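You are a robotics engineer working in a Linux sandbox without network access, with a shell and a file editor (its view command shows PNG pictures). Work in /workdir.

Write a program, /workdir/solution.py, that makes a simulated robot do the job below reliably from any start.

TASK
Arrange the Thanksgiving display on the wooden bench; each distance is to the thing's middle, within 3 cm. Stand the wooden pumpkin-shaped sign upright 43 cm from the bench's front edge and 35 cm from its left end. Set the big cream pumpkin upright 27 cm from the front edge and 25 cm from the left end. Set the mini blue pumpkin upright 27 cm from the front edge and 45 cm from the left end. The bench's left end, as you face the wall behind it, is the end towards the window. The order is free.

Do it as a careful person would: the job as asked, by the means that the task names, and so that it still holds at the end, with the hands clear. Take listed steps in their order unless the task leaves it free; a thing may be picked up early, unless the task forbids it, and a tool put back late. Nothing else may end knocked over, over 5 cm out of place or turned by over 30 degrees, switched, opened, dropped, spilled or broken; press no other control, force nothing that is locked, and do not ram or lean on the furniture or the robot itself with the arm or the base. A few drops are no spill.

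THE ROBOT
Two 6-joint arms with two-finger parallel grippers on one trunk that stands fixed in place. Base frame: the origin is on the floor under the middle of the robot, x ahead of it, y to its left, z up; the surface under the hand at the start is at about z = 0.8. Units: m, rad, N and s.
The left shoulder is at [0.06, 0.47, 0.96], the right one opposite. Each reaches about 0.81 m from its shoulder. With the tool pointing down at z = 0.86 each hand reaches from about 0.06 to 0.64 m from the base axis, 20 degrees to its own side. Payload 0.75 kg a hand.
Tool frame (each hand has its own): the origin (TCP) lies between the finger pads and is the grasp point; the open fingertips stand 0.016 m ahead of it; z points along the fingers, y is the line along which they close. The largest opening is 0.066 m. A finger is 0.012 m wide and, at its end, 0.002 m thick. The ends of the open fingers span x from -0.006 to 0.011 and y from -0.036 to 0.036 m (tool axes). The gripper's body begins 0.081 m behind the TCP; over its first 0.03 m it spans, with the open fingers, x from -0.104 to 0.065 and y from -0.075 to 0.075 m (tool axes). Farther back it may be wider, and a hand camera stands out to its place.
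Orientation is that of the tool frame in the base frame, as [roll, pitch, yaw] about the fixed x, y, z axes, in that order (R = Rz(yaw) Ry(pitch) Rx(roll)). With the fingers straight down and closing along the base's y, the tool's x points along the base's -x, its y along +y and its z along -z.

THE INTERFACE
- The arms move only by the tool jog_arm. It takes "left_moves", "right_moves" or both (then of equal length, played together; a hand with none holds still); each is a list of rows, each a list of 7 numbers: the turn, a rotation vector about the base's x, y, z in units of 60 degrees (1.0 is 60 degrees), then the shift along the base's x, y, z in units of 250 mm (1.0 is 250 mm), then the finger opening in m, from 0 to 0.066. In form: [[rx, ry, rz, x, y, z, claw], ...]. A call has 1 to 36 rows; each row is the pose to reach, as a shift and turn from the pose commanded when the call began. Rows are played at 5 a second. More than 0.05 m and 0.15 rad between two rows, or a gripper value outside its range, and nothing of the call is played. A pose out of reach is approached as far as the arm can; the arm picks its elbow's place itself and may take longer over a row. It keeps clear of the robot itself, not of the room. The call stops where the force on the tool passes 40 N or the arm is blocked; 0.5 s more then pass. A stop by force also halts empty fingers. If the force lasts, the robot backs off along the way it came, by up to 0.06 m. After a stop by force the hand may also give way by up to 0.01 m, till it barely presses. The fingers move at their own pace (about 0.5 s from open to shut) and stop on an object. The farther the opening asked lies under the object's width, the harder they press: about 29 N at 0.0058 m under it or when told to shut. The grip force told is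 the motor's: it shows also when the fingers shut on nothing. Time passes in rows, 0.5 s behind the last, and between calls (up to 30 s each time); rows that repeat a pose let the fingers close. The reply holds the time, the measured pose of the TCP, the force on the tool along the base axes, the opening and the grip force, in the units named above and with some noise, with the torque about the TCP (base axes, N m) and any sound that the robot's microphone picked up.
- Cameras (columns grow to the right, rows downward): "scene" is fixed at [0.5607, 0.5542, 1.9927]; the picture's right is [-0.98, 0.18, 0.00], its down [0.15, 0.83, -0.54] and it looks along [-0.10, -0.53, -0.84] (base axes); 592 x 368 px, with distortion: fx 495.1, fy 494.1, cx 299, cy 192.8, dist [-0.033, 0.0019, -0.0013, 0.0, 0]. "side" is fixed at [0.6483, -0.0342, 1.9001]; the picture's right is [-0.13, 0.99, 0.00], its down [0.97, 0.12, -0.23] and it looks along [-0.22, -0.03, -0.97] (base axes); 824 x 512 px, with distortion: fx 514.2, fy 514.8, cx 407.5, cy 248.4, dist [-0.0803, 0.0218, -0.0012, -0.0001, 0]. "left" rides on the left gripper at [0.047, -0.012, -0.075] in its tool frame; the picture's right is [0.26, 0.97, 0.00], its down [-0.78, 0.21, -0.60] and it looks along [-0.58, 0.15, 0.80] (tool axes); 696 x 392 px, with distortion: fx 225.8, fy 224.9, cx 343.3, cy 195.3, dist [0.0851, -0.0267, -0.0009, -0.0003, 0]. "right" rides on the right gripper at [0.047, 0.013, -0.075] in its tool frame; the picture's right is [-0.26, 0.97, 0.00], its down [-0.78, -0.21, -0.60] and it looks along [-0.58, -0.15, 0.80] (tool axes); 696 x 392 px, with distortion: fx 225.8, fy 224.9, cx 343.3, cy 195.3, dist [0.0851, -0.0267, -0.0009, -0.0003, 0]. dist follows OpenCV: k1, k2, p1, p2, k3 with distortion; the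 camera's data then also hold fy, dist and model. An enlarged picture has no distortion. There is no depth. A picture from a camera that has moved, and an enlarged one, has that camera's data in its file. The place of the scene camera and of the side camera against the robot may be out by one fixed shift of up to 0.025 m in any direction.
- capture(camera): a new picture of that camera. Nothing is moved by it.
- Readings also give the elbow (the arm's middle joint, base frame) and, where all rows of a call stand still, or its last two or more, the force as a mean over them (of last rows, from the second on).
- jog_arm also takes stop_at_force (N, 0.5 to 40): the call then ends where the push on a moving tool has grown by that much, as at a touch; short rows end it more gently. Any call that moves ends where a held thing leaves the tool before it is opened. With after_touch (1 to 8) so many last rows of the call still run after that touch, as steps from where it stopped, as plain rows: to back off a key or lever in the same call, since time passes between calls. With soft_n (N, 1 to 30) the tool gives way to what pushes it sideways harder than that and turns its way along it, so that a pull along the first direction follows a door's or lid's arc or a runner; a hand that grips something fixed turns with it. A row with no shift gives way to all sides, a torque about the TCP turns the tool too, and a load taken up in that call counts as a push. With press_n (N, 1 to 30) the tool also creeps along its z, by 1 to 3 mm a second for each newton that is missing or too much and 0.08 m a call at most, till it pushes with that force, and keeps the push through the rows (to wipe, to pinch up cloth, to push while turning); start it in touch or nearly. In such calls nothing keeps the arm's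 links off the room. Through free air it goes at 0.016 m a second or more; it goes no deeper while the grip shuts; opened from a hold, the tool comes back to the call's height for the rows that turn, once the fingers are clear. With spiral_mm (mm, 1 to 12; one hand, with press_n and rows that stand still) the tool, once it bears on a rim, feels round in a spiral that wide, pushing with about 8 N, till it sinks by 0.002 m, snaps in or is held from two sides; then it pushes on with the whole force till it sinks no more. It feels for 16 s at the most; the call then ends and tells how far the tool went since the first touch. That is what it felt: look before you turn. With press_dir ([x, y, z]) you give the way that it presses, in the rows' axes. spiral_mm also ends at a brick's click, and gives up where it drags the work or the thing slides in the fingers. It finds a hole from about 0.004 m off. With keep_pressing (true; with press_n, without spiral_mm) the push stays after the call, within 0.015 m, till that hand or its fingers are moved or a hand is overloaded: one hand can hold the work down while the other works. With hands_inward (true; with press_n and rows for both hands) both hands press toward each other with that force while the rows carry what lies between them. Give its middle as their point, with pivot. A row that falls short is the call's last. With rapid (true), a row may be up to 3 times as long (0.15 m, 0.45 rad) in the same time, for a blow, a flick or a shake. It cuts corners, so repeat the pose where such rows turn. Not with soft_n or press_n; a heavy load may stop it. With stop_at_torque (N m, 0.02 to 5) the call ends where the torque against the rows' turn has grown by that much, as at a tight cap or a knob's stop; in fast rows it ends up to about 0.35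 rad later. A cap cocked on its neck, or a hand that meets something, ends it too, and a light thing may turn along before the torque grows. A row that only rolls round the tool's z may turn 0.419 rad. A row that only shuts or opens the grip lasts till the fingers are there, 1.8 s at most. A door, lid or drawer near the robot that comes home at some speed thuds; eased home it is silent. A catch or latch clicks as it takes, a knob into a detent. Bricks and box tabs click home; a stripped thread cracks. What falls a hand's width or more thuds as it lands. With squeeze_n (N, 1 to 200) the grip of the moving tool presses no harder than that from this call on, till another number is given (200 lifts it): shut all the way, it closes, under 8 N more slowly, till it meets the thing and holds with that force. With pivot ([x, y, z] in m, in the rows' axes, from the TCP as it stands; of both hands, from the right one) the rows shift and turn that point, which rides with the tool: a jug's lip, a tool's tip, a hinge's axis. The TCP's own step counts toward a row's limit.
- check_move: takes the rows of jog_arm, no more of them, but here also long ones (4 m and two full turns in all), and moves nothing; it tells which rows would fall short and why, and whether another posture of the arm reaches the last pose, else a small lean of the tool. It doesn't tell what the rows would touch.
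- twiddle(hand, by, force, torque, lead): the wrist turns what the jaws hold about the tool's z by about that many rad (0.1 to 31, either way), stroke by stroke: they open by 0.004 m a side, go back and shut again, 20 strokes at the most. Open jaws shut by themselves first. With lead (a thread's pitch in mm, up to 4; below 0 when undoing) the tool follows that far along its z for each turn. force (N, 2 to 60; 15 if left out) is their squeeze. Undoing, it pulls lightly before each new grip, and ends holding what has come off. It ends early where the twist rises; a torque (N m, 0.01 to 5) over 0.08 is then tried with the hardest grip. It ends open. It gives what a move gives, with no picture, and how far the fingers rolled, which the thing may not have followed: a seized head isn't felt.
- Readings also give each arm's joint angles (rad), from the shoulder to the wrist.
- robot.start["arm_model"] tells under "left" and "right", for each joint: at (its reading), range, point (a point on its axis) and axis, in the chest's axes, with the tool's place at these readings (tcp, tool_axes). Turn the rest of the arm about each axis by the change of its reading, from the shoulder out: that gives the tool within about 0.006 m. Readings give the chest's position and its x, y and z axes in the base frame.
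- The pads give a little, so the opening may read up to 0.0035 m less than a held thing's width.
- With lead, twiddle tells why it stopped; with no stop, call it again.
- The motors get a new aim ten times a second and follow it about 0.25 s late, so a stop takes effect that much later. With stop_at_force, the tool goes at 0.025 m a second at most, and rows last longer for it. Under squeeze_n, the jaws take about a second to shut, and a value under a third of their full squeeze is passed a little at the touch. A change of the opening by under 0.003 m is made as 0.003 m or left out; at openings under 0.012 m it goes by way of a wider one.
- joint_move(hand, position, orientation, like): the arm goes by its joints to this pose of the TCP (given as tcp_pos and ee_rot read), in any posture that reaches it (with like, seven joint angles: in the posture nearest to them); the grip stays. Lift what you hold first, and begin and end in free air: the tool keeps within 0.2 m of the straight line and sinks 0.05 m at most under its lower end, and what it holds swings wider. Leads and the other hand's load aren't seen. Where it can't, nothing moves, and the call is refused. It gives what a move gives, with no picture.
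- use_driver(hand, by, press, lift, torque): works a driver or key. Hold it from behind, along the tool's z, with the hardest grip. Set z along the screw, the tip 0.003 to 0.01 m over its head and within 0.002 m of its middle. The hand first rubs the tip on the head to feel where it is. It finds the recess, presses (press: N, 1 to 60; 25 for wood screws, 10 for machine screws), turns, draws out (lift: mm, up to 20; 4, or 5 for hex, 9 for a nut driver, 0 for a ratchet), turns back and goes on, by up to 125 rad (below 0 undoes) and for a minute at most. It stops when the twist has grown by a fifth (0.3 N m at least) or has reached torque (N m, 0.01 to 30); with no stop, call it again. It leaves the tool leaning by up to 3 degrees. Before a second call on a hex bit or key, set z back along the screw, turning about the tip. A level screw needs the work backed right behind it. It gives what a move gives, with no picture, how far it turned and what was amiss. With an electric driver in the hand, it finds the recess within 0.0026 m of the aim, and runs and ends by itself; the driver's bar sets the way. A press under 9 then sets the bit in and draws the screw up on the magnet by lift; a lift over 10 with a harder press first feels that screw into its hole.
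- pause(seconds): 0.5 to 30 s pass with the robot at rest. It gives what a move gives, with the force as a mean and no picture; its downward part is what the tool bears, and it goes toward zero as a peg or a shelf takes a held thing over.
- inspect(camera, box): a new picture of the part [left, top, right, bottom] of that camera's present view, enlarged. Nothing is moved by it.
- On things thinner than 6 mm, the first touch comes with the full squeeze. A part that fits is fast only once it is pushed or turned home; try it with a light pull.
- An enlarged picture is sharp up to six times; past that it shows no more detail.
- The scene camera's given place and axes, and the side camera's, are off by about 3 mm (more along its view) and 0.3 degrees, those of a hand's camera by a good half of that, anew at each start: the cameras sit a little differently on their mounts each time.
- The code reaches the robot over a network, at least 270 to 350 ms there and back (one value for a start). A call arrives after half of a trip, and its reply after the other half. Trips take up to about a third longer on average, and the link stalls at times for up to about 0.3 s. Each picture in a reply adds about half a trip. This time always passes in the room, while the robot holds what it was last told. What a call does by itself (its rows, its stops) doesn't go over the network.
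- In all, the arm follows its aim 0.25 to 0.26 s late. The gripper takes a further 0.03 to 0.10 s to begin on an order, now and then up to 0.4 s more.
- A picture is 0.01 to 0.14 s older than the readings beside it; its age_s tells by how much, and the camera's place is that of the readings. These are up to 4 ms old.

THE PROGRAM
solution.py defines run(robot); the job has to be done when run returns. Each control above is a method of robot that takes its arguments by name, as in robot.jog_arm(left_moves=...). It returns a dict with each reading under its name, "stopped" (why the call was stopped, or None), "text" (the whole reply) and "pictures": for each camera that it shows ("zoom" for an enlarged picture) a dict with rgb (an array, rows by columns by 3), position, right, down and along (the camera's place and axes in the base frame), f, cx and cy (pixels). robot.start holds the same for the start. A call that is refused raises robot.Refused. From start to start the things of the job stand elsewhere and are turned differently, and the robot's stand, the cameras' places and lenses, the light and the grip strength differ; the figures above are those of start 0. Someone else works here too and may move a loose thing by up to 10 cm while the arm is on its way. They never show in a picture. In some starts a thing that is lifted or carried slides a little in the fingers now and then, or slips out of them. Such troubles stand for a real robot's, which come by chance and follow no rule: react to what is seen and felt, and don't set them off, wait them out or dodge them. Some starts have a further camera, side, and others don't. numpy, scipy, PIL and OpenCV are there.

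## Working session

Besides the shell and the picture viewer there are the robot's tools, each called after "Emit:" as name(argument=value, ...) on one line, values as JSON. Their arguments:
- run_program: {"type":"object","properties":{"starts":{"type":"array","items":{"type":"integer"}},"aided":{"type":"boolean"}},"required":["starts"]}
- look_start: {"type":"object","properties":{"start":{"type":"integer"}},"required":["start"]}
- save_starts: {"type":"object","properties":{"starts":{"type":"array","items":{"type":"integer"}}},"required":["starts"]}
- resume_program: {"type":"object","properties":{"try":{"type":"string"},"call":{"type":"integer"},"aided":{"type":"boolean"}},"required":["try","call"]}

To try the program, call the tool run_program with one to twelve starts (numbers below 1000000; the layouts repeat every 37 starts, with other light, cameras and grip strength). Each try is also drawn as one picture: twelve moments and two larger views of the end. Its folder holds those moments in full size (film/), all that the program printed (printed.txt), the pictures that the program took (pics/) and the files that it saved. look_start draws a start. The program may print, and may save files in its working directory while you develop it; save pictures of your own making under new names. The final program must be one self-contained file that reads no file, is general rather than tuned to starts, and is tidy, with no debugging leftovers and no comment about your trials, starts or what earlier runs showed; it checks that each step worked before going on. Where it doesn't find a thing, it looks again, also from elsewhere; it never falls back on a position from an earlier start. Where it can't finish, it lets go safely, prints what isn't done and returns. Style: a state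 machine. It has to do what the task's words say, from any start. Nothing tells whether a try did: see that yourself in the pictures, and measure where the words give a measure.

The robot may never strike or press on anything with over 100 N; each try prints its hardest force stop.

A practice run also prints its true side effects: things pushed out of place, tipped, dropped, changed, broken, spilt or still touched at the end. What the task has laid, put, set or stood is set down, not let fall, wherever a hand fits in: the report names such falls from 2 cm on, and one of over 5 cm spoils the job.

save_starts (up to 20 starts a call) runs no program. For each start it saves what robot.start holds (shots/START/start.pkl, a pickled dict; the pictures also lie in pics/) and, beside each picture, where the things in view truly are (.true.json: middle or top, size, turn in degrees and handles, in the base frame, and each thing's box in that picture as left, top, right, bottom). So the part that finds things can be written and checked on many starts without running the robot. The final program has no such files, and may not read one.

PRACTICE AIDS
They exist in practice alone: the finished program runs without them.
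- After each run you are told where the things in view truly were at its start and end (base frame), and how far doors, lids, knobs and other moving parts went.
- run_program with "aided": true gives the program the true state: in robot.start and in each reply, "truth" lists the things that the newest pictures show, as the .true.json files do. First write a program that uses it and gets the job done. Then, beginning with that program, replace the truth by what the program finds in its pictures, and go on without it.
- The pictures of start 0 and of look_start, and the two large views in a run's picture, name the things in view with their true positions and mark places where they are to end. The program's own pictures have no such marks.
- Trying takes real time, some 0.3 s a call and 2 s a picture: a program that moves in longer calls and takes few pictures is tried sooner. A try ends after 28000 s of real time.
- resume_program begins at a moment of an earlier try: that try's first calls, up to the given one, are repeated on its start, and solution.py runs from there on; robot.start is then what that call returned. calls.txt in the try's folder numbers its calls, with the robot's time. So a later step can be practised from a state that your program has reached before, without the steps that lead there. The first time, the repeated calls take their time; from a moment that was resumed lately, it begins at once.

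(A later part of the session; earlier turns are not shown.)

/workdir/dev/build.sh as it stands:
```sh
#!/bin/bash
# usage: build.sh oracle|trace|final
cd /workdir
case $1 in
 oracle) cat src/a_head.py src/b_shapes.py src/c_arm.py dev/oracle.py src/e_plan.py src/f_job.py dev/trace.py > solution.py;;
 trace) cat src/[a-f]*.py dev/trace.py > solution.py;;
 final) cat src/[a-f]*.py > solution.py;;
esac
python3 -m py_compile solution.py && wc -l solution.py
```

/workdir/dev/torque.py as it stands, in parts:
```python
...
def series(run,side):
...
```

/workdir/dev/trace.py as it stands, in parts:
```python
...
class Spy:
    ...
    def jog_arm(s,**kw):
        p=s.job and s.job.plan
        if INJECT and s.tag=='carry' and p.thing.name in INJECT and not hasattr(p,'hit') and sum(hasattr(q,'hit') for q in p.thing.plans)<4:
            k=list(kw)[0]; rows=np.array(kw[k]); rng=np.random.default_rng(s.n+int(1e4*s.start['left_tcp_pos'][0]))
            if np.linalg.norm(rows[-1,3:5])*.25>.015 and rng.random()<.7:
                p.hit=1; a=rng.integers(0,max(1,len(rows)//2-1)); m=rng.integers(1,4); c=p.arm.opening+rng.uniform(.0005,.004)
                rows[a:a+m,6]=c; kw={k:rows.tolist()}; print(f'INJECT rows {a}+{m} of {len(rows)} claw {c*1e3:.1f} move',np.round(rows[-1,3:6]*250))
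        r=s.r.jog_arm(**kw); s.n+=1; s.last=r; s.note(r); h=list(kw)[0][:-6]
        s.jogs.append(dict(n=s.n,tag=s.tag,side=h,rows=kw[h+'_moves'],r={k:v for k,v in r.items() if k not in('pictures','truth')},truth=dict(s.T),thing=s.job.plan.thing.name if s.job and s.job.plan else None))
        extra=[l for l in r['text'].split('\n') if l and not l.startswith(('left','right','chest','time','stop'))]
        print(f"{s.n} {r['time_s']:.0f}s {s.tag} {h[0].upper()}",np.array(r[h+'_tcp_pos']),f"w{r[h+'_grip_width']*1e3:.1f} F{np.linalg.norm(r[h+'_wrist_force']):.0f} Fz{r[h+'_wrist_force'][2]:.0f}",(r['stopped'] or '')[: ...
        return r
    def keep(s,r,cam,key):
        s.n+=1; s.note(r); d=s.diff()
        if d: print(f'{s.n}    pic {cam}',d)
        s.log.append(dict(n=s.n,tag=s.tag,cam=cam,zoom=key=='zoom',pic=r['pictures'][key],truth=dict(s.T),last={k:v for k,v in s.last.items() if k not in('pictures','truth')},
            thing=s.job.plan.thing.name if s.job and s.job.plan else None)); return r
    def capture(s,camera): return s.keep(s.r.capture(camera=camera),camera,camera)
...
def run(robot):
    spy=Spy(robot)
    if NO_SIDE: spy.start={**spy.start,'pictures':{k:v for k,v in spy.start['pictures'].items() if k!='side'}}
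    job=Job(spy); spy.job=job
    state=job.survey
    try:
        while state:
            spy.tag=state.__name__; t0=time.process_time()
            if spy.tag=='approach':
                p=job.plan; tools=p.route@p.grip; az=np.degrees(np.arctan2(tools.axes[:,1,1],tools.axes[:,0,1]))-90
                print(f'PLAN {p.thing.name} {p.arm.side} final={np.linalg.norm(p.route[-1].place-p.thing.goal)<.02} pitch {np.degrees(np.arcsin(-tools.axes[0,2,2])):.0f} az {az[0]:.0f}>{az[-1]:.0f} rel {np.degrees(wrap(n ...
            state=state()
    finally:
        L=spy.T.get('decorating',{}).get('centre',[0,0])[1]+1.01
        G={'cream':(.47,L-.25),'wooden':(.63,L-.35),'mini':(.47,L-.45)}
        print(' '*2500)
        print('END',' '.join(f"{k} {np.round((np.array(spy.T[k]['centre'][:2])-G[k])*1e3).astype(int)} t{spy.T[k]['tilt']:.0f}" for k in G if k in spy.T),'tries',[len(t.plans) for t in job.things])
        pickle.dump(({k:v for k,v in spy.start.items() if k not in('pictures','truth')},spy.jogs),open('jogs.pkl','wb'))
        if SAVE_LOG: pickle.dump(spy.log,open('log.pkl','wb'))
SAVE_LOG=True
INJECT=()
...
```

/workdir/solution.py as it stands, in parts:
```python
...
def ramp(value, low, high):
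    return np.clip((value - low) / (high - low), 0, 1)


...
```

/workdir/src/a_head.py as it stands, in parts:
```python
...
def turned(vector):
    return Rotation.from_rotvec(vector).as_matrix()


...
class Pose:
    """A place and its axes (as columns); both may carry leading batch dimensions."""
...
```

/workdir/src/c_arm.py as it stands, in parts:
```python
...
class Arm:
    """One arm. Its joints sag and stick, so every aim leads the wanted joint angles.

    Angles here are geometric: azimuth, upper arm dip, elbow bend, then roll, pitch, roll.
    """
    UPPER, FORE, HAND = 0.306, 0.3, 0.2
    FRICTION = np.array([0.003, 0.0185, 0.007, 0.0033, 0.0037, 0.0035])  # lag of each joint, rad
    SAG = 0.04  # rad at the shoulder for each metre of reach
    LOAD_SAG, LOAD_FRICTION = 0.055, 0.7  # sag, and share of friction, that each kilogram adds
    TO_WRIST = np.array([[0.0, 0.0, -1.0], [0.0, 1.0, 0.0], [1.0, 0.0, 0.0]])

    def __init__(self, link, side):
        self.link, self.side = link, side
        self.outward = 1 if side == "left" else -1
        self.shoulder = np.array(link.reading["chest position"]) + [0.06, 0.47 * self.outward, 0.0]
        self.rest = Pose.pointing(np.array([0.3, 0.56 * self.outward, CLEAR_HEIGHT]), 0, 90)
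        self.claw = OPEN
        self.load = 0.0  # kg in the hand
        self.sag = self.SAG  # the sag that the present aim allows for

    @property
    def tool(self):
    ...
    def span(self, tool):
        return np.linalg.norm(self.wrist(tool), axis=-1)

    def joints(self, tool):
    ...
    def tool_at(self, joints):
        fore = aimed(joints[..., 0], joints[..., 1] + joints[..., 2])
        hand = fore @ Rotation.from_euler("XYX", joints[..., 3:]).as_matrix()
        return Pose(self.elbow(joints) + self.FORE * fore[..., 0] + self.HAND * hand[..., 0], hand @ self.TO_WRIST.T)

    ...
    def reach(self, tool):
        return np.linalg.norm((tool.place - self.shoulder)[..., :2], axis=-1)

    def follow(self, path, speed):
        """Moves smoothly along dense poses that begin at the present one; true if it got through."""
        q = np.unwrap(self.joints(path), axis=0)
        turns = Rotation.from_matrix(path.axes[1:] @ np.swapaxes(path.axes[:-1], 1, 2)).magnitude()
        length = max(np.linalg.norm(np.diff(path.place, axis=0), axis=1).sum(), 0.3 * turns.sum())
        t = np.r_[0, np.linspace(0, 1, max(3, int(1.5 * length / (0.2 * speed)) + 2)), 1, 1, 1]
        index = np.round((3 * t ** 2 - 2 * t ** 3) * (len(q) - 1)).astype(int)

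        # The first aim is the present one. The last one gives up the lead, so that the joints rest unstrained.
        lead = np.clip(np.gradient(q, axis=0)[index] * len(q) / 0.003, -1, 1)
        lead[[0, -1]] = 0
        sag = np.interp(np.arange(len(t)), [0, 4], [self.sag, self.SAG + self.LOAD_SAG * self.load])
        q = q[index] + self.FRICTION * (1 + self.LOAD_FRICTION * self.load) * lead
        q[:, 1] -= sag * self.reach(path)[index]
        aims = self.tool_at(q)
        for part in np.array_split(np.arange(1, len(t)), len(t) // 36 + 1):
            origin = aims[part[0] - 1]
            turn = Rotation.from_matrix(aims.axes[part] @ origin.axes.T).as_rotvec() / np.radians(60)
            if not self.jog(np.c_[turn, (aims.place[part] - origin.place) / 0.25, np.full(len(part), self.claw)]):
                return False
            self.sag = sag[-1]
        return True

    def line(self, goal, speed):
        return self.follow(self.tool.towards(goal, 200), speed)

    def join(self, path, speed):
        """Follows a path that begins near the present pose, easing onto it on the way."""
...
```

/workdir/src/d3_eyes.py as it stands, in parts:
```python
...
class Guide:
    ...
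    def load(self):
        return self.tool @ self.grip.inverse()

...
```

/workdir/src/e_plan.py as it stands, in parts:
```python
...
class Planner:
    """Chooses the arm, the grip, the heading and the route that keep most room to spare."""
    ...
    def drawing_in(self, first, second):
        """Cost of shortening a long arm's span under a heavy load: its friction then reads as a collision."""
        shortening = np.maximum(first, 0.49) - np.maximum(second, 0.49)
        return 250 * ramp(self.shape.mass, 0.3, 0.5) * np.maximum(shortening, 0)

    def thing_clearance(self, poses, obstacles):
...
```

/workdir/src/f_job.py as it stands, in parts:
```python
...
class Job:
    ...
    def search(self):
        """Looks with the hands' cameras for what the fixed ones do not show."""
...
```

```bash
cd /workdir && python3 - <<'EOF'
p='src/c_arm.py'; s=open(p).read()
s=s.replace('''    def follow(self, path, speed):
        """Moves smoothly along dense poses that begin at the present one; true if it got through."""
''','''    def glide(self, path, speed):
        """Moves smoothly along dense poses that begin at the present one; true if it got through."""
''')
s=s.replace('''    def line(self, goal, speed):
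''','''    def follow(self, path, speed):
        """Glides along the path, unless it draws a heavy load in from far out.

        The friction of the rising shoulder and that of the bending elbow would then add up
        to what reads as a collision, so these two take turns, in low steps.
        """
        first, last = np.unwrap(self.joints(path), axis=0)[[0, -1]]
        rise, bend = first[1] - last[1], last[2] - first[2]
        if self.load < self.HEAVY or self.span(path[0]) < self.FAR or rise < 0.002 or bend < -0.004:
            return self.glide(path, speed)
        count = int(bend / 0.03) + 1
        corners = np.linspace(first, last, count + 1).repeat(2, axis=0)[:-1]
        corners[1::2, 1:3] -= [rise / count, 0.004]
        return all(self.glide(self.tool_at(np.linspace(a, b, 200)), speed) for a, b in zip(corners, corners[1:]))

    def line(self, goal, speed):
''')
s=s.replace('''    TO_WRIST = np''','''    HEAVY, FAR = 0.4, 0.51  # from this load (kg) and span (m) on, friction can trip the force limit
    TO_WRIST = np''')
open(p,'w').write(s)
p='src/e_plan.py'; s=open(p).read()
s=s.replace('''        """Cost of shortening a long arm's span under a heavy load: its friction then reads as a collision."""
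        shortening = np.maximum(first, 0.49) - np.maximum(second, 0.49)
        return 250 * ramp(self.shape.mass, 0.3, 0.5) * np.maximum(shortening, 0)
''','''        """Cost of shortening a long arm's span under a heavy load, which it does only in steps."""
        shortening = np.maximum(first, Arm.FAR - 0.02) - np.maximum(second, Arm.FAR - 0.02)
        return 250 * (self.shape.mass > Arm.HEAVY) * np.maximum(shortening, 0)
''')
open(p,'w').write(s)
EOF
cat >> dev/trace.py <<'EOF'
STRESS=True
if STRESS:
    Planner.drawing_in=lambda self,a,b: 0*(a-b)
EOF
sed -i 's/^SAVE_LOG=True/SAVE_LOG=False/' dev/trace.py
sed -i "s/        s.log.append(dict(n=s.n/        SAVE_LOG and s.log.append(dict(n=s.n/; s/thing=s.job.plan.thing.name if s.job and s.job.plan else None)); return r/thing=s.job.plan.thing.name if s.job and s.job.plan else None)); return r/" dev/trace.py
sed -i "s/print(' '\*2500)/print(' '*2400)/" dev/trace.py
dev/build.sh trace; grep -n "SAVE_LOG" solution.py
```

```text
1590 solution.py
1533:        SAVE_LOG and s.log.append(dict(n=s.n,tag=s.tag,cam=cam,zoom=key=='zoom',pic=r['pictures'][key],truth=dict(s.T),last={k:v for k,v in s.last.items() if k not in('pictures','truth')},
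1584:        if SAVE_LOG: pickle.dump(spy.log,open('log.pkl','wb'))
1585:SAVE_LOG=False
```

Emit:
run_program(starts=[4010,4013,4031,4015,3127,3121], aided=true)

```text
start 4010: the program ran to its end; ended at 577 s after 349 calls; force stops 5, the hardest at 40 N; side effects: none; picture: runs/033_start4010/film.png
truly, at the start (base frame, m): wooden pumpkin sign middle [0.587, -0.065, 0.922], turned 0.0 degrees; decorating bench middle [0.666, -0.59, 0.4], turned 0.0 degrees; cream pumpkin middle [0.359, 0.141, 0.856], turned 107.0 degrees; mini pumpkin middle [0.35, -0.075, 0.83], turned -5.0 degrees
truly, at the end (base frame, m): wooden pumpkin sign middle [0.627, 0.069, 0.922], turned 17.0 degrees; decorating bench middle [0.666, -0.59, 0.4], turned 0.0 degrees; cream pumpkin middle [0.464, 0.173, 0.856], turned 116.0 degrees; mini pumpkin middle [0.472, -0.03, 0.83], turned 6.0 degrees
truly, parts that move: middle bench drawer slides from 0 (shut) to 360 (open) mm: 0 at the start, 0 to 0 on the way, 0 at the end
0] yaw 0 | m  [4 9 0] yaw -25
                                                                                                                                                                                                                                                                                                                                                                                                                                                                                                                                                                                                                                                                                                                                                                                                                                                                                                                                                                                                                                                                                                                                                                                                                                                                                                                                                       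                                                                                                                                                                                                                                                                                                                                                                                                                                                                                                                                                                                                                                                                                                                                                                                                                                                                                                                                                                                                                                                                                                                                         
END cream [-6  3] t0 wooden [-3 -1] t1 mini [2 0] t0 tries [2, 2, 1]

start 4013: the program ran to its end; ended at 561 s after 333 calls; force stops 0; side effects: none; picture: runs/033_start4013/film.png
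truly, at the start (base frame, m): wooden pumpkin sign middle [0.604, -0.139, 0.922], turned 0.0 degrees; decorating bench middle [0.666, -0.64, 0.4], turned 0.0 degrees; cream pumpkin middle [0.357, 0.041, 0.856], turned -34.0 degrees; mini pumpkin middle [0.355, -0.096, 0.83], turned -21.0 degrees; tall foam gourd middle [0.35, -1.0, 0.869], turned 0.0 degrees
truly, at the end (base frame, m): wooden pumpkin sign middle [0.625, 0.017, 0.922], turned 15.0 degrees; decorating bench middle [0.666, -0.64, 0.4], turned 0.0 degrees; cream pumpkin middle [0.472, 0.119, 0.856], turned 0.0 degrees; mini pumpkin middle [0.471, -0.079, 0.83], turned -31.0 degrees
yaw -0 | m  [-2  2  0] yaw -8
                                                                                                                                                                                                                                                                                                                                                                                                                                                                                                                                                                                                                                                                                                                                                                                                                                                                                                                                                                                                                                                                                                                                                                                                                                                                                                                                                                                                                                                                                                                                                                                                                                                                                                                                                                        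                                                                                                                                                                                                                                                                                                                                                                                                                                                                                                                                                                                                                                                                                                                        
END cream [ 2 -1] t0 wooden [-5 -3] t1 mini [1 1] t0 tries [2, 2, 1]

start 4031: the program ran to its end; ended at 795 s after 458 calls; force stops 0; side effects: none; picture: runs/033_start4031/film.png
truly, at the start (base frame, m): wooden pumpkin sign middle [0.66, -0.085, 0.922], turned 0.0 degrees; decorating bench middle [0.666, -0.64, 0.4], turned 0.0 degrees; cream pumpkin middle [0.346, 0.117, 0.856], turned -68.0 degrees; mini pumpkin middle [0.367, -0.076, 0.83], turned -23.0 degrees
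truly, at the end (base frame, m): wooden pumpkin sign middle [0.629, 0.018, 0.922], turned 12.0 degrees; decorating bench middle [0.666, -0.64, 0.4], turned 0.0 degrees; cream pumpkin middle [0.472, 0.118, 0.856], turned -10.0 degrees; mini pumpkin middle [0.471, -0.08, 0.83], turned -38.0 degrees
yaw -0 | m  [-2  4  0] yaw -7
                                                                                                                                                                                                                                                                                                                                                                                                                                                                                                                                                                                                                                                                                                                                                                                                                                                                                                                                                                                                                                                                                                                                                                                                                                                                                                                                                                                                                                                                                                                                                                                                                                                                                                                                                                                                                                                                                                                                                                                                                                                                                                                                                      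                                                                                                                                                                                                                                                                                                                                          
END cream [ 2 -2] t0 wooden [-1 -2] t1 mini [1 0] t0 tries [1, 5, 1]

start 4015: the program ran to its end; ended at 357 s after 213 calls; force stops 7, the hardest at 40 N; side effects: none; picture: runs/033_start4015/film.png
truly, at the start (base frame, m): wooden pumpkin sign middle [0.602, -0.142, 0.922], turned 0.0 degrees; decorating bench middle [0.666, -0.69, 0.4], turned 0.0 degrees; cream pumpkin middle [0.352, 0.053, 0.856], turned -89.0 degrees; mini pumpkin middle [0.362, -0.097, 0.83], turned 36.0 degrees; tall foam gourd middle [0.35, -1.05, 0.869], turned 0.0 degrees; middle bench drawer middle [0.407, -0.69, 0.669], slid to 0.0 (shut 0.0, open 0.36); left bench drawer middle [0.407, -0.077, 0.669], slid to 0.0 (shut 0.0, open 0.36)
truly, at the end (base frame, m): wooden pumpkin sign middle [0.626, -0.032, 0.922], turned 28.0 degrees; decorating bench middle [0.666, -0.69, 0.4], turned 0.0 degrees; cream pumpkin middle [0.462, 0.076, 0.856], turned -114.0 degrees; mini pumpkin middle [0.468, -0.128, 0.83], turned 41.0 degrees
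truly, parts that move: middle bench drawer slides from 0 (shut) to 360 (open) mm: 0 at the start, 0 to 0 on the way, 0 at the end; left bench drawer slides from 0 (shut) to 360 (open) mm: 0 at the start, 0 to 0 on the way, 0 at the end
 | m  [-12 -19   0] yaw -66
                                                                                                                                                                                                                                                                                                                                                                                                                                                                                                                                                                                                                                                                                                                                                                                                                                                                                                                                                                                                                                                                                                                                                                                                                                                                                                                                                                                                                                                                                                                                                                                                                                                                                                                                                                                                                                                                                                                                                                                                                                                                                                                                                                                                                       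                                                                                                                                                                                                                                                                         
END cream [-8  6] t0 wooden [-4 -2] t1 mini [-2  2] t0 tries [1, 1, 1]

start 3127: the program ran to its end; ended at 321 s after 189 calls; force stops 0; side effects: none; picture: runs/033_start3127/film.png
truly, at the start (base frame, m): wooden pumpkin sign middle [0.602, -0.142, 0.922], turned 0.0 degrees; decorating bench middle [0.666, -0.69, 0.4], turned 0.0 degrees; cream pumpkin middle [0.352, 0.053, 0.856], turned -89.0 degrees; mini pumpkin middle [0.362, -0.097, 0.83], turned 36.0 degrees; tall foam gourd middle [0.35, -1.05, 0.869], turned 0.0 degrees; middle bench drawer middle [0.407, -0.69, 0.669], slid to 0.0 (shut 0.0, open 0.36)
truly, at the end (base frame, m): wooden pumpkin sign middle [0.629, -0.042, 0.922], turned 29.0 degrees; decorating bench middle [0.666, -0.69, 0.4], turned 0.0 degrees; cream pumpkin middle [0.47, 0.073, 0.856], turned -114.0 degrees; mini pumpkin middle [0.466, -0.131, 0.83], turned 32.0 degrees
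truly, parts that move: middle bench drawer slides from 0 (shut) to 360 (open) mm: 0 at the start, 0 to 0 on the way, 0 at the end; left bench drawer slides from 0 (shut) to 360 (open) mm: 0 at the start, 0 to 0 on the way, 0 at the end
 | m  [ -1 -15   0] yaw -67
                                                                                                                                                                                                                                                                                                                                                                                                                                                                                                                                                                                                                                                                                                                                                                                                                                                                                                                                                                                                                                                                                                                                                                                                                                                                                                                                                                                                                                                                                                                                                                                                                                                                                                                                                                                                                                                                                                                                                                                                                                                                                                                                                                                                                       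                                                                                                                                                                                                                                                                         
END cream [0 3] t0 wooden [ -1 -12] t1 mini [-4 -1] t0 tries [1, 1, 1]

start 3121: the program ran to its end; ended at 493 s after 305 calls; force stops 0; side effects: none; picture: runs/033_start3121/film.png
truly, at the start (base frame, m): wooden pumpkin sign middle [0.607, -0.316, 0.922], turned 0.0 degrees; decorating bench middle [0.666, -0.64, 0.4], turned 0.0 degrees; cream pumpkin middle [0.346, -0.139, 0.856], turned 12.0 degrees; mini pumpkin middle [0.334, -0.276, 0.83], turned 101.0 degrees; tall foam gourd middle [0.35, -1.0, 0.869], turned 0.0 degrees; left bench drawer middle [0.407, -0.027, 0.669], slid to 0.0 (shut 0.0, open 0.36); middle bench drawer middle [0.407, -0.64, 0.669], slid to 0.0 (shut 0.0, open 0.36); tall foam gourd middle [0.35, -1.151, 0.869], turned 0.0 degrees
truly, at the end (base frame, m): wooden pumpkin sign middle [0.633, 0.011, 0.922], turned 13.0 degrees; decorating bench middle [0.666, -0.64, 0.4], turned 0.0 degrees; cream pumpkin middle [0.47, 0.124, 0.856], turned 7.0 degrees; mini pumpkin middle [0.469, -0.078, 0.83], turned 105.0 degrees
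truly, parts that move: left bench drawer slides from 0 (shut) to 360 (open) mm: 0 at the start, 0 to 0 on the way, 0 at the end; middle bench drawer slides from 0 (shut) to 360 (open) mm: 0 at the start, 0 to 0 on the way, 0 at the end; lantern door turns from 0 (shut) to 120 (open) degrees: 0 at the start, 0 to 0 on the way, 0 at the end
] yaw 1 | m  [8 2 0] yaw -130
                                                                                                                                                                                                                                                                                                                                                                                                                                                                                                                                                                                                                                                                                                                                                                                                                                                                                                                                                                                                                                                                                                                                                                                                                                                                                                                                                                                                                                                                                                                                                                                                                                                                                                                                                                                                                                                                                                                                                                                                                                                                                                            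                                                                                                                                                                                                                                                                                                                                                                                    
END cream [0 4] t0 wooden [ 3 -9] t1 mini [-1  2] t0 tries [1, 2, 1]
```

```bash
cd /workdir/dev && python3 sum.py 033 | grep -E "wooden|033" | cut -c1-200; cat > t28.py <<'EOF'
from torque import *
import re
run=sys.argv[1]
J={j['n']:j for j in pickle.load(open(f'/workdir/runs/{run}/jogs.pkl','rb'))[1]}
for side in('right','left'):
  S=series(run,side)
  for p,s in zip(S,S[1:]):
    if s['thing']=='wooden sign' and s['tag'] in('lift','carry','level') and int(sys.argv[2])<=s['n']<=int(sys.argv[3]):
        j=J[s['n']]; R=np.array(j['rows']); a=s['arm']; c0=a.tool_at(p['q']+p['e']); c1=Pose(c0.place+R[-1,3:6]*.25,turned(R[-1,:3]*np.radians(60))@c0.axes); dc=a.joints(c1)-a.joints(c0)
        T=j['truth']['wooden']; m=re.search(r'row (\d+)',j['r']['stopped'] or '')
        print(s['n'],side[0],f"{s['span']:.3f}",'cmd',np.round(dc[[1,2,4]]*1e3).astype(int),'dq',np.round(s['dq'][[1,2,4]]*1e3).astype(int),'e',np.round(s['e'][[1,2,4]]*1e3).astype(int),'tau',np.round(s['tau'][[1,2,4]],1),f"F{np.linalg.norm(s['F']):.0f} z{(T['centre'][2]-.922)*1e3:.0f} t{T['tilt']:.0f}",f'STOP {m[1]}/{len(R)}' if m else '')
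EOF
python3 t28.py 033_start4015 0 999; echo; python3 t28.py 033_start4010 0 230
```

```text
033_start3121 ['END cream [0 4] t0 wooden [ 3 -9] t1 mini [-1  2] t0 tries [1, 2, 1]'] ['492s']
    wooden right RELAY 44 az 8>23 rel 8 D 0.487 yaw 15 w22 F18  z 1..18 dz -1..3 tilt 1/1 sup 0.38 0.51 slid 2 n18 
    wooden left fin 20 az -27>-27 rel -40 D 0.554 yaw 13 w22 F23  z 9..18 dz -2..2 tilt 2/1 sup 0.51 0.39 slid 5 n13 
033_start3127 ['END cream [0 3] t0 wooden [ -1 -12] t1 mini [-4 -1] t0 tries [1, 1, 1]'] ['320s']
    wooden right fin 32 az 19>49 rel 20 D 0.559 yaw 30 w22 F26  z 13..24 dz -8..2 tilt 3/1 sup 0.48 0.34 slid 6 n12  UNSEEN
033_start4010 ['END cream [-6  3] t0 wooden [-3 -1] t1 mini [2 0] t0 tries [2, 2, 1]'] ['576s']
    wooden right RELAY 32 az 33>33 rel 33 D 0.540 yaw 0 w18 F21  z 3..5 dz 1..1 tilt 2/2 sup 0.47 0.63 slid 5 n2  LEVEL
    wooden left fin 26 az -41>-26 rel -42 D 0.532 yaw 17 w22 F39  z 0..25 dz -1..1 tilt 4/1 sup 0.33 0.57 slid 7 n24  FORCE
033_start4013 ['END cream [ 2 -1] t0 wooden [-5 -3] t1 mini [1 1] t0 tries [2, 2, 1]'] ['560s']
    wooden right RELAY 38 az 35>35 rel 35 D 0.528 yaw -0 w22 F20  z 13..16 dz -1..1 tilt 1/0 sup 0.47 0.47 slid 2 n13 
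    wooden left fin 26 az -44>-29 rel -42 D 0.560 yaw 14 w22 F23  z 0..15 dz -1..5 tilt 2/1 sup 0.47 0.43 slid 2 n15 
033_start4015 ['END cream [-8  6] t0 wooden [-4 -2] t1 mini [-2  2] t0 tries [1, 1, 1]'] ['356s']
    wooden right fin 32 az 19>44 rel 20 D 0.549 yaw 24 w22 F32  z 6..17 dz -5..1 tilt 4/3 sup 0.41 0.32 slid 2 n12  FORCE
033_start4031 ['END cream [ 2 -2] t0 wooden [-1 -2] t1 mini [1 0] t0 tries [1, 5, 1]'] ['793s']
    wooden right RELAY 26 az 31>6 rel 31 D 0.559 yaw -25 w18 F39  z 3..15 dz 0..2 tilt 3/2 sup 0.48 0.63 slid 3 n5  LEVEL
    wooden left fin 26 az -52>-32 rel -42 D 0.566 yaw 11 w16 F21  z 4..17 dz 1..2 tilt 2/1 sup 0.49 0.65 slid 2 n2  ENDS@get_clear SLIP
    wooden right RELAY 32 az 36>36 rel 45 D 0.532 yaw -9 w23 F20  z 4..19 dz 0..1 tilt 3/1 sup 0.44 0.62 slid 2 n13 
    wooden left fin 26 az -85>-60 rel -76 D 0.550 yaw 16 w21 F9  z 1..1 dz 2..2 tilt 1/1 sup 0.44 0.70 slid 1 n1  LEVEL
    wooden left fin 26 az -38>-18 rel -31 D 0.568 yaw 12 w22 F24  z 11..16 dz -1..2 tilt 4/1 sup 0.47 0.60 slid 3 n15 
102 r 0.499 cmd [-32 -28  29] dq [ -7 -24  33] e [-42  -6 -18] tau [4.8 2.1 0. ] F9 z7 t1 
106 r 0.511 cmd [ 26 -65 -18] dq [ 26 -67 -19] e [-42  -3 -17] tau [ 3.3 -0.5 -1.1] F14 z15 t0 
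110 r 0.516 cmd [ 29 -42 -23] dq [ 27 -35 -23] e [-39 -10 -17] tau [5.6 5.  1.7] F11 z11 t1 
114 r 0.525 cmd [ 27 -48  -6] dq [ 31 -56  -6] e [-43  -3 -17] tau [5.7 5.2 1.9] F12 z14 t1 
118 r 0.533 cmd [ 27 -62  29] dq [ 25 -56  23] e [-42  -8 -11] tau [4.8 3.5 1.4] F7 z14 t2 
122 r 0.545 cmd [ 46 -90  47] dq [ 42 -83  44] e [-38 -15  -7] tau [5.9 4.9 2.1] F10 z15 t3 
126 r 0.556 cmd [ 53 -92  41] dq [ 52 -94  43] e [-37 -13  -9] tau [6.8 7.8 3.7] F22 z16 t3 
130 r 0.570 cmd [  65 -117   66] dq [  68 -118   63] e [-40 -13  -6] tau [4.5 2.  0.3] F8 z14 t4 
134 r 0.584 cmd [  80 -155   96] dq [  84 -161   94] e [-44  -7  -4] tau [3.9 2.2 0.6] F6 z16 t4 
138 r 0.585 cmd [-12  -4   0] dq [ 0 -4 -2] e [-56  -7  -1] tau [ 2.9 -2.4 -3.1] F31 z18 t4 
139 r 0.581 cmd [  0  29 -19] dq [ -2  39 -29] e [-54 -17   9] tau [ 5.6  1.9 -0.4] F13 z5 t4 
140 r 0.582 cmd [-12  -4   0] dq [-1 -4  5] e [0 0 0] tau [3.3 4.3 2.5] F17 z7 t4 STOP 6/6
144 r 0.584 cmd [-66  -4   0] dq [  0 -21  17] e [0 0 0] tau [1.4 1.  0.2] F3 z15 t4 STOP 7/7

125 r 0.531 cmd [-31 -29  33] dq [ -2 -25  44] e [-41  -3  -7] tau [ 3.7  0.2 -0.6] F12 z5 t2 
129 r 0.534 cmd [ -2 -22  51] dq [ -2 -21  43] e [-40  -4   0] tau [ 3.9  1.3 -0.3] F9 z6 t5 
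133 r 0.536 cmd [-9 -4  0] dq [ -2 -10   7] e [-47   3  -6] tau [ 3.7 -1.6 -1.9] F21 z11 t7 
134 r 0.531 cmd [  0  31 -12] dq [ -7  32 -20] e [-39   2   2] tau [4.2 2.3 0. ] F7 z7 t6 
135 r 0.532 cmd [-9 -4  0] dq [-2 -5  4] e [-46   3  -2] tau [5.4 2.3 0.1] F11 z10 t6 
136 r 0.527 cmd [  0  31 -12] dq [ -8  34 -24] e [-38  -1  10] tau [ 4.7  2.2 -0. ] F8 z5 t4 
137 r 0.527 cmd [-9 -4  0] dq [-2 -4  9] e [-45   0   1] tau [5.7 2.7 0.2] F10 z8 t5 
138 r 0.522 cmd [  0  31 -12] dq [ -9  34 -20] e [-35  -3   9] tau [ 4.   1.7 -0.3] F8 z4 t4 
139 r 0.523 cmd [-9 -4  0] dq [-5 -5  5] e [-39  -1   4] tau [5.9 3.9 1. ] F9 z9 t5 
140 r 0.519 cmd [  0  31 -12] dq [ -1  24 -17] e [-38   5   9] tau [ 4.4  2.2 -0.2] F8 z5 t4 
141 r 0.518 cmd [-9 -4  0] dq [-8 10  2] e [-39  -9   7] tau [ 3.9 -0.6 -1.3] F16 z6 t4 
142 r 0.514 cmd [  0  31 -12] dq [ -8  26 -14] e [-31  -4   9] tau [ 3.6  1.  -0.4] F9 z4 t3 
146 r 0.513 cmd [-7 -4  0] dq [-4  1 -2] e [-34  -8  12] tau [4.7 3.9 1.3] F8 z5 t4 
147 r 0.509 cmd [ 1 32  1] dq [-5 29 -6] e [-28  -6  19] tau [ 3.3  0.6 -0.8] F9 z3 t2 
148 r 0.509 cmd [-7 -4  0] dq [-2 -5  5] e [-32  -4  14] tau [ 4.3  0.7 -0.7] F12 z5 t4 
149 r 0.504 cmd [ 1 32  1] dq [-8 33 -1] e [-23  -4  15] tau [ 3.2  1.8 -0.1] F5 z3 t2 
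183 l 0.543 cmd [-31 -30  28] dq [  0 -30  32] e [-39 -16   8] tau [6.2 2.9 0.2] F11 z5 t4 
187 l 0.542 cmd [ 1 -1 59] dq [-3  5 52] e [-35 -22  15] tau [5.6 2.5 0.1] F10 z12 t0 
191 l 0.544 cmd [-15  -4   0] dq [ -1 -11   3] e [-49 -16  11] tau [ 6.1 -0.3 -2.1] F25 z19 t1 
192 l 0.539 cmd [ 0 26 10] dq [-2 33 10] e [-47 -23  12] tau [7.9 6.  1.5] F12 z3 t2 
193 l 0.542 cmd [-15  -4   0] dq [  0 -18   5] e [-62 -10   6] tau [ 7.8 -0.4 -3.2] F31 z12 t1 
194 l 0.536 cmd [ 0 26 10] dq [-10  42   7] e [-52 -26  10] tau [8.4 4.3 0.1] F14 z0 t2 
198 l 0.538 cmd [-18  -6   1] dq [ -3 -13  -3] e [0 0 0] tau [2.1 3.5 1.6] F11 z7 t1 STOP 7/7
202 l 0.539 cmd [-68  -4   0] dq [  1 -10   5] e [-69   6  -5] tau [ 9.2 -0.3 -3.3] F35 z10 t0 
203 l 0.535 cmd [ 0 25  4] dq [-2 31  4] e [-67   0  -5] tau [10.2  4.6 -0.5] F19 z0 t2 
207 l 0.537 cmd [-18  -6   0] dq [ -4 -19   2] e [0 0 0] tau [ 0.6  0.  -0.3] F2 z11 t1 STOP 7/7
211 l 0.539 cmd [-62  -4   0] dq [ -1 -11   4] e [-61   7  -4] tau [ 7.  -1.  -2.9] F31 z16 t1 
212 l 0.534 cmd [ 0 27 -2] dq [-2 37  2] e [-60  -2  -9] tau [ 9.1  4.1 -0. ] F16 z0 t2 
213 l 0.536 cmd [-15  -4   0] dq [ -1 -14   1] e [-74   8  -9] tau [ 8.9 -1.  -3.6] F37 z9 t1 
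214 l 0.530 cmd [ 0 27 -2] dq [-12  39  -3] e [-62  -4  -8] tau [10.3  5.8  0. ] F16 z0 t2 
215 l 0.533 cmd [-15  -4   0] dq [ -2 -16  -1] e [-75   8  -8] tau [ 9.4 -1.  -3.8] F39 z9 t1 
216 l 0.528 cmd [ 0 27 -2] dq [-8 34 -7] e [-67   2  -3] tau [10.   3.  -1.6] F23 z0 t1 
220 l 0.531 cmd [-26  -7   1] dq [ -2 -20   9] e [0 0 0] tau [0.4 1.9 0.9] F8 z4 t3 STOP 7/8
224 l 0.530 cmd [-62  -4   0] dq [-1  4 -2] e [0 0 0] tau [0.6 3.  1.6] F13 z3 t2 STOP 7/7
228 l 0.530 cmd [-58  -4   0] dq [-2  1  2] e [-56  -5  -2] tau [ 7.8 -0.6 -3. ] F31 z4 t3 
229 l 0.527 cmd [ 0 20  9] dq [-6 21  9] e [-50  -6  -2] tau [ 8.5  3.8 -0.5] F16 z3 t2 
230 l 0.529 cmd [-11  -4   0] dq [ -1 -16   1] e [-59   7  -3] tau [ 8.3 -0.2 -3.1] F31 z12 t2 
```

```bash
cd /workdir && python3 - <<'EOF'
p='src/c_arm.py'; s=open(p).read()
s=s.replace('''        self.sag = self.SAG  # the sag that the present aim allows for
''','''        self.sag = self.SAG  # the sag that the present aim allows for
        self.effort = 0.0  # the further lead that the shoulder has shown to need for raising a heavy load
''')
s=s.replace('''        sag = np.interp(np.arange(len(t)), [0, 4], [self.sag, self.SAG + self.LOAD_SAG * self.load])
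        q = q[index] + self.FRICTION * (1 + self.LOAD_FRICTION * self.load) * lead
        q[:, 1] -= sag * self.reach(path)[index]
        aims = self.tool_at(q)
''','''        heaving = np.maximum(-lead[:, 1], 0) * (self.load > self.HEAVY)
        sag = np.interp(np.arange(len(t)), [0, 4], [self.sag, self.SAG + self.LOAD_SAG * self.load])
        angles = q[index] + self.FRICTION * (1 + self.LOAD_FRICTION * self.load) * lead
        angles[:, 1] -= sag * self.reach(path)[index] + self.effort * heaving
        aims = self.tool_at(angles)
''')
s=s.replace('''            self.sag = sag[-1]
        return True
''','''            self.sag = sag[-1]
        if heaving[-2] == 1:
            short = self.joints(self.tool)[1] - q[-1, 1]
            self.effort = np.clip(self.effort + short, -0.01, 0.04)
            self.sag += short / self.reach(self.tool)
        return True
''')
open(p,'w').write(s)
EOF
sed -i "s/(r\['stopped'\] or '')\[:90\],extra or ''/(f'eff{p.arm.effort*1e3:.0f}' if p and p.arm.load>.4 else ''),(r['stopped'] or '')[:90],extra or ''/" dev/trace.py; dev/build.sh trace; grep -c "eff{" solution.py
```

```text
1596 solution.py
1
```

Emit:
run_program(starts=[4010,4013,4031,4015,3127,3121], aided=true)

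```text
start 4010: the program ran to its end; ended at 1045 s after 778 calls; force stops 9, the hardest at 40 N; side effects: none; picture: runs/034_start4010/film.png
truly, at the start (base frame, m): wooden pumpkin sign middle [0.587, -0.065, 0.922], turned 0.0 degrees; decorating bench middle [0.666, -0.59, 0.4], turned 0.0 degrees; cream pumpkin middle [0.359, 0.141, 0.856], turned 107.0 degrees; mini pumpkin middle [0.35, -0.075, 0.83], turned -5.0 degrees
truly, at the end (base frame, m): wooden pumpkin sign middle [0.63, 0.07, 0.922], turned 18.0 degrees; decorating bench middle [0.666, -0.59, 0.4], turned 0.0 degrees; cream pumpkin middle [0.461, 0.167, 0.856], turned 112.0 degrees; mini pumpkin middle [0.472, -0.028, 0.83], turned 4.0 degrees
truly, parts that move: middle bench drawer slides from 0 (shut) to 360 (open) mm: 0 at the start, 0 to 0 on the way, 0 at the end
7 0] yaw 0 | m  [4 8 0] yaw -24
                                                                                                                                                                                                                                                                                                                                                                                                                                                                                                                                                                                                                                                                                                                                                                                                                                                                                                                                                                                                                                                                                                                                                                                                                                                                                                                                                                                                                                                                                                                         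                                                                                                                                                                                                                                                                                                                                                                                                                                                                                                                                                                                                                                                                                                                                                                                                                                                                                                                                                                       
END cream [-9 -3] t0 wooden [0 0] t1 mini [2 2] t0 tries [2, 7, 1]

start 4013: the program ran to its end; ended at 566 s after 352 calls; force stops 0; side effects: none; picture: runs/034_start4013/film.png
truly, at the start (base frame, m): wooden pumpkin sign middle [0.604, -0.139, 0.922], turned 0.0 degrees; decorating bench middle [0.666, -0.64, 0.4], turned 0.0 degrees; cream pumpkin middle [0.357, 0.041, 0.856], turned -34.0 degrees; mini pumpkin middle [0.355, -0.096, 0.83], turned -21.0 degrees; tall foam gourd middle [0.35, -1.0, 0.869], turned 0.0 degrees
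truly, at the end (base frame, m): wooden pumpkin sign middle [0.623, 0.015, 0.922], turned 14.0 degrees; decorating bench middle [0.666, -0.64, 0.4], turned 0.0 degrees; cream pumpkin middle [0.472, 0.118, 0.856], turned 10.0 degrees; mini pumpkin middle [0.472, -0.08, 0.83], turned -27.0 degrees
yaw -0 | m  [-2  3  0] yaw -8
                                                                                                                                                                                                                                                                                                                                                                                                                                                                                                                                                                                                                                                                                                                                                                                                                                                                                                                                                                                                                                                                                                                                                                                                                                                                                                                                                                                                                                                                                                                                                                                                                                                                                                                                                                                                                                                                                                                                                                                                                                                                                                                                                       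                                                                                                                                                                                                                                                                                                                                         
END cream [ 2 -2] t0 wooden [-7 -5] t1 mini [2 0] t0 tries [2, 2, 1]

start 4031: the program ran to its end; ended at 2805 s after 3532 calls; force stops 10, the hardest at 40 N; side effects: none; picture: runs/034_start4031/film.png
truly, at the start (base frame, m): wooden pumpkin sign middle [0.66, -0.085, 0.922], turned 0.0 degrees; decorating bench middle [0.666, -0.64, 0.4], turned 0.0 degrees; cream pumpkin middle [0.346, 0.117, 0.856], turned -68.0 degrees; mini pumpkin middle [0.367, -0.076, 0.83], turned -23.0 degrees
truly, at the end (base frame, m): wooden pumpkin sign middle [0.615, -0.084, 0.922], turned 22.0 degrees; decorating bench middle [0.666, -0.64, 0.4], turned 0.0 degrees; cream pumpkin middle [0.472, 0.118, 0.856], turned -9.0 degrees; mini pumpkin middle [0.344, -0.004, 0.83], turned -20.0 degrees
cm from its place.
                                                                                                                                                                                                                                                                                                                                                                                                                                                                                                                                                                                                                                                                                                                                                                                                                                                                                                                                                                                                                                                                                                                                                                                                                                                          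                                                                                                                                                                                                                                                                                                                                                                                                                                                                                                                                                                                                                                                                                                                                                                                                                                                                                                                                                                                                                                                                                                                                                                                                                                      
END cream [ 2 -2] t0 wooden [ -15 -104] t1 mini [-126   76] t0 tries [1, 12, 5]

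start 4015: the program ran to its end; ended at 444 s after 242 calls; force stops 0; side effects: none; picture: runs/034_start4015/film.png
truly, at the start (base frame, m): wooden pumpkin sign middle [0.602, -0.142, 0.922], turned 0.0 degrees; decorating bench middle [0.666, -0.69, 0.4], turned 0.0 degrees; cream pumpkin middle [0.352, 0.053, 0.856], turned -89.0 degrees; mini pumpkin middle [0.362, -0.097, 0.83], turned 36.0 degrees; tall foam gourd middle [0.35, -1.05, 0.869], turned 0.0 degrees; middle bench drawer middle [0.407, -0.69, 0.669], slid to 0.0 (shut 0.0, open 0.36); left bench drawer middle [0.407, -0.077, 0.669], slid to 0.0 (shut 0.0, open 0.36)
truly, at the end (base frame, m): wooden pumpkin sign middle [0.628, -0.03, 0.922], turned 26.0 degrees; decorating bench middle [0.666, -0.69, 0.4], turned 0.0 degrees; cream pumpkin middle [0.471, 0.077, 0.856], turned -51.0 degrees; mini pumpkin middle [0.469, -0.127, 0.83], turned 42.0 degrees
truly, parts that move: middle bench drawer slides from 0 (shut) to 360 (open) mm: 0 at the start, 0 to 0 on the way, 0 at the end; left bench drawer slides from 0 (shut) to 360 (open) mm: 0 at the start, 0 to 0 on the way, 0 at the end
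-0 | m  [-11 -19   0] yaw -67
                                                                                                                                                                                                                                                                                                                                                                                                                                                                                                                                                                                                                                                                                                                                                                                                                                                                                                                                                                                                                                                                                                                                                                                                                                                                                                                                                                                                                                                                                                                                                                                                                                                                                                                                                                                                                                                                                                                                                                                                                                                                                                                                                                                                                                                                                                                                                                                                                                                                  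                              
END cream [1 7] t0 wooden [-2  0] t1 mini [-1  3] t0 tries [3, 1, 1]

start 3127: the program ran to its end; ended at 471 s after 273 calls; force stops 0; side effects: none; picture: runs/034_start3127/film.png
truly, at the start (base frame, m): wooden pumpkin sign middle [0.602, -0.142, 0.922], turned 0.0 degrees; decorating bench middle [0.666, -0.69, 0.4], turned 0.0 degrees; cream pumpkin middle [0.352, 0.053, 0.856], turned -89.0 degrees; mini pumpkin middle [0.362, -0.097, 0.83], turned 36.0 degrees; tall foam gourd middle [0.35, -1.05, 0.869], turned 0.0 degrees; middle bench drawer middle [0.407, -0.69, 0.669], slid to 0.0 (shut 0.0, open 0.36)
truly, at the end (base frame, m): wooden pumpkin sign middle [0.632, -0.042, 0.922], turned 30.0 degrees; decorating bench middle [0.666, -0.69, 0.4], turned 0.0 degrees; cream pumpkin middle [0.468, 0.078, 0.856], turned -108.0 degrees; mini pumpkin middle [0.464, -0.132, 0.83], turned 33.0 degrees
truly, parts that move: middle bench drawer slides from 0 (shut) to 360 (open) mm: 0 at the start, 0 to 0 on the way, 0 at the end; left bench drawer slides from 0 (shut) to 360 (open) mm: 0 at the start, 0 to 0 on the way, 0 at the end
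 m  [ -1 -16   0] yaw -68
                                                                                                                                                                                                                                                                                                                                                                                                                                                                                                                                                                                                                                                                                                                                                                                                                                                                                                                                                                                                                                                                                                                                                                                                                                                                                                                                                                                                                                                                                                                                                                                                                                                                                                                                                                                                                                                                                                                                                                                                                                                                                                                                                                                                                                                                                                                                                                                                                                                                      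                          
END cream [-2  8] t0 wooden [  2 -12] t1 mini [-6 -2] t0 tries [3, 1, 1]

start 3121: the program ran to its end; ended at 497 s after 310 calls; force stops 0; side effects: none; picture: runs/034_start3121/film.png
truly, at the start (base frame, m): wooden pumpkin sign middle [0.607, -0.316, 0.922], turned 0.0 degrees; decorating bench middle [0.666, -0.64, 0.4], turned 0.0 degrees; cream pumpkin middle [0.346, -0.139, 0.856], turned 12.0 degrees; mini pumpkin middle [0.334, -0.276, 0.83], turned 101.0 degrees; tall foam gourd middle [0.35, -1.0, 0.869], turned 0.0 degrees; left bench drawer middle [0.407, -0.027, 0.669], slid to 0.0 (shut 0.0, open 0.36); middle bench drawer middle [0.407, -0.64, 0.669], slid to 0.0 (shut 0.0, open 0.36); tall foam gourd middle [0.35, -1.151, 0.869], turned 0.0 degrees
truly, at the end (base frame, m): wooden pumpkin sign middle [0.63, 0.012, 0.922], turned 13.0 degrees; decorating bench middle [0.666, -0.64, 0.4], turned 0.0 degrees; cream pumpkin middle [0.468, 0.123, 0.856], turned 7.0 degrees; mini pumpkin middle [0.47, -0.078, 0.83], turned 105.0 degrees
truly, parts that move: left bench drawer slides from 0 (shut) to 360 (open) mm: 0 at the start, 0 to 0 on the way, 0 at the end; middle bench drawer slides from 0 (shut) to 360 (open) mm: 0 at the start, 0 to 0 on the way, 0 at the end; lantern door turns from 0 (shut) to 120 (open) degrees: 0 at the start, 0 to 0 on the way, 0 at the end
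] yaw 1 | m  [7 1 0] yaw -130
                                                                                                                                                                                                                                                                                                                                                                                                                                                                                                                                                                                                                                                                                                                                                                                                                                                                                                                                                                                                                                                                                                                                                                                                                                                                                                                                                                                                                                                                                                                                                                                                                                                                                                                                                                                                                                                                                                                                                                                                                                                                                                                                                                                                                                                                                                                                                                                                                                                                  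                              
END cream [-2  3] t0 wooden [ 0 -8] t1 mini [0 2] t0 tries [1, 2, 1]
```

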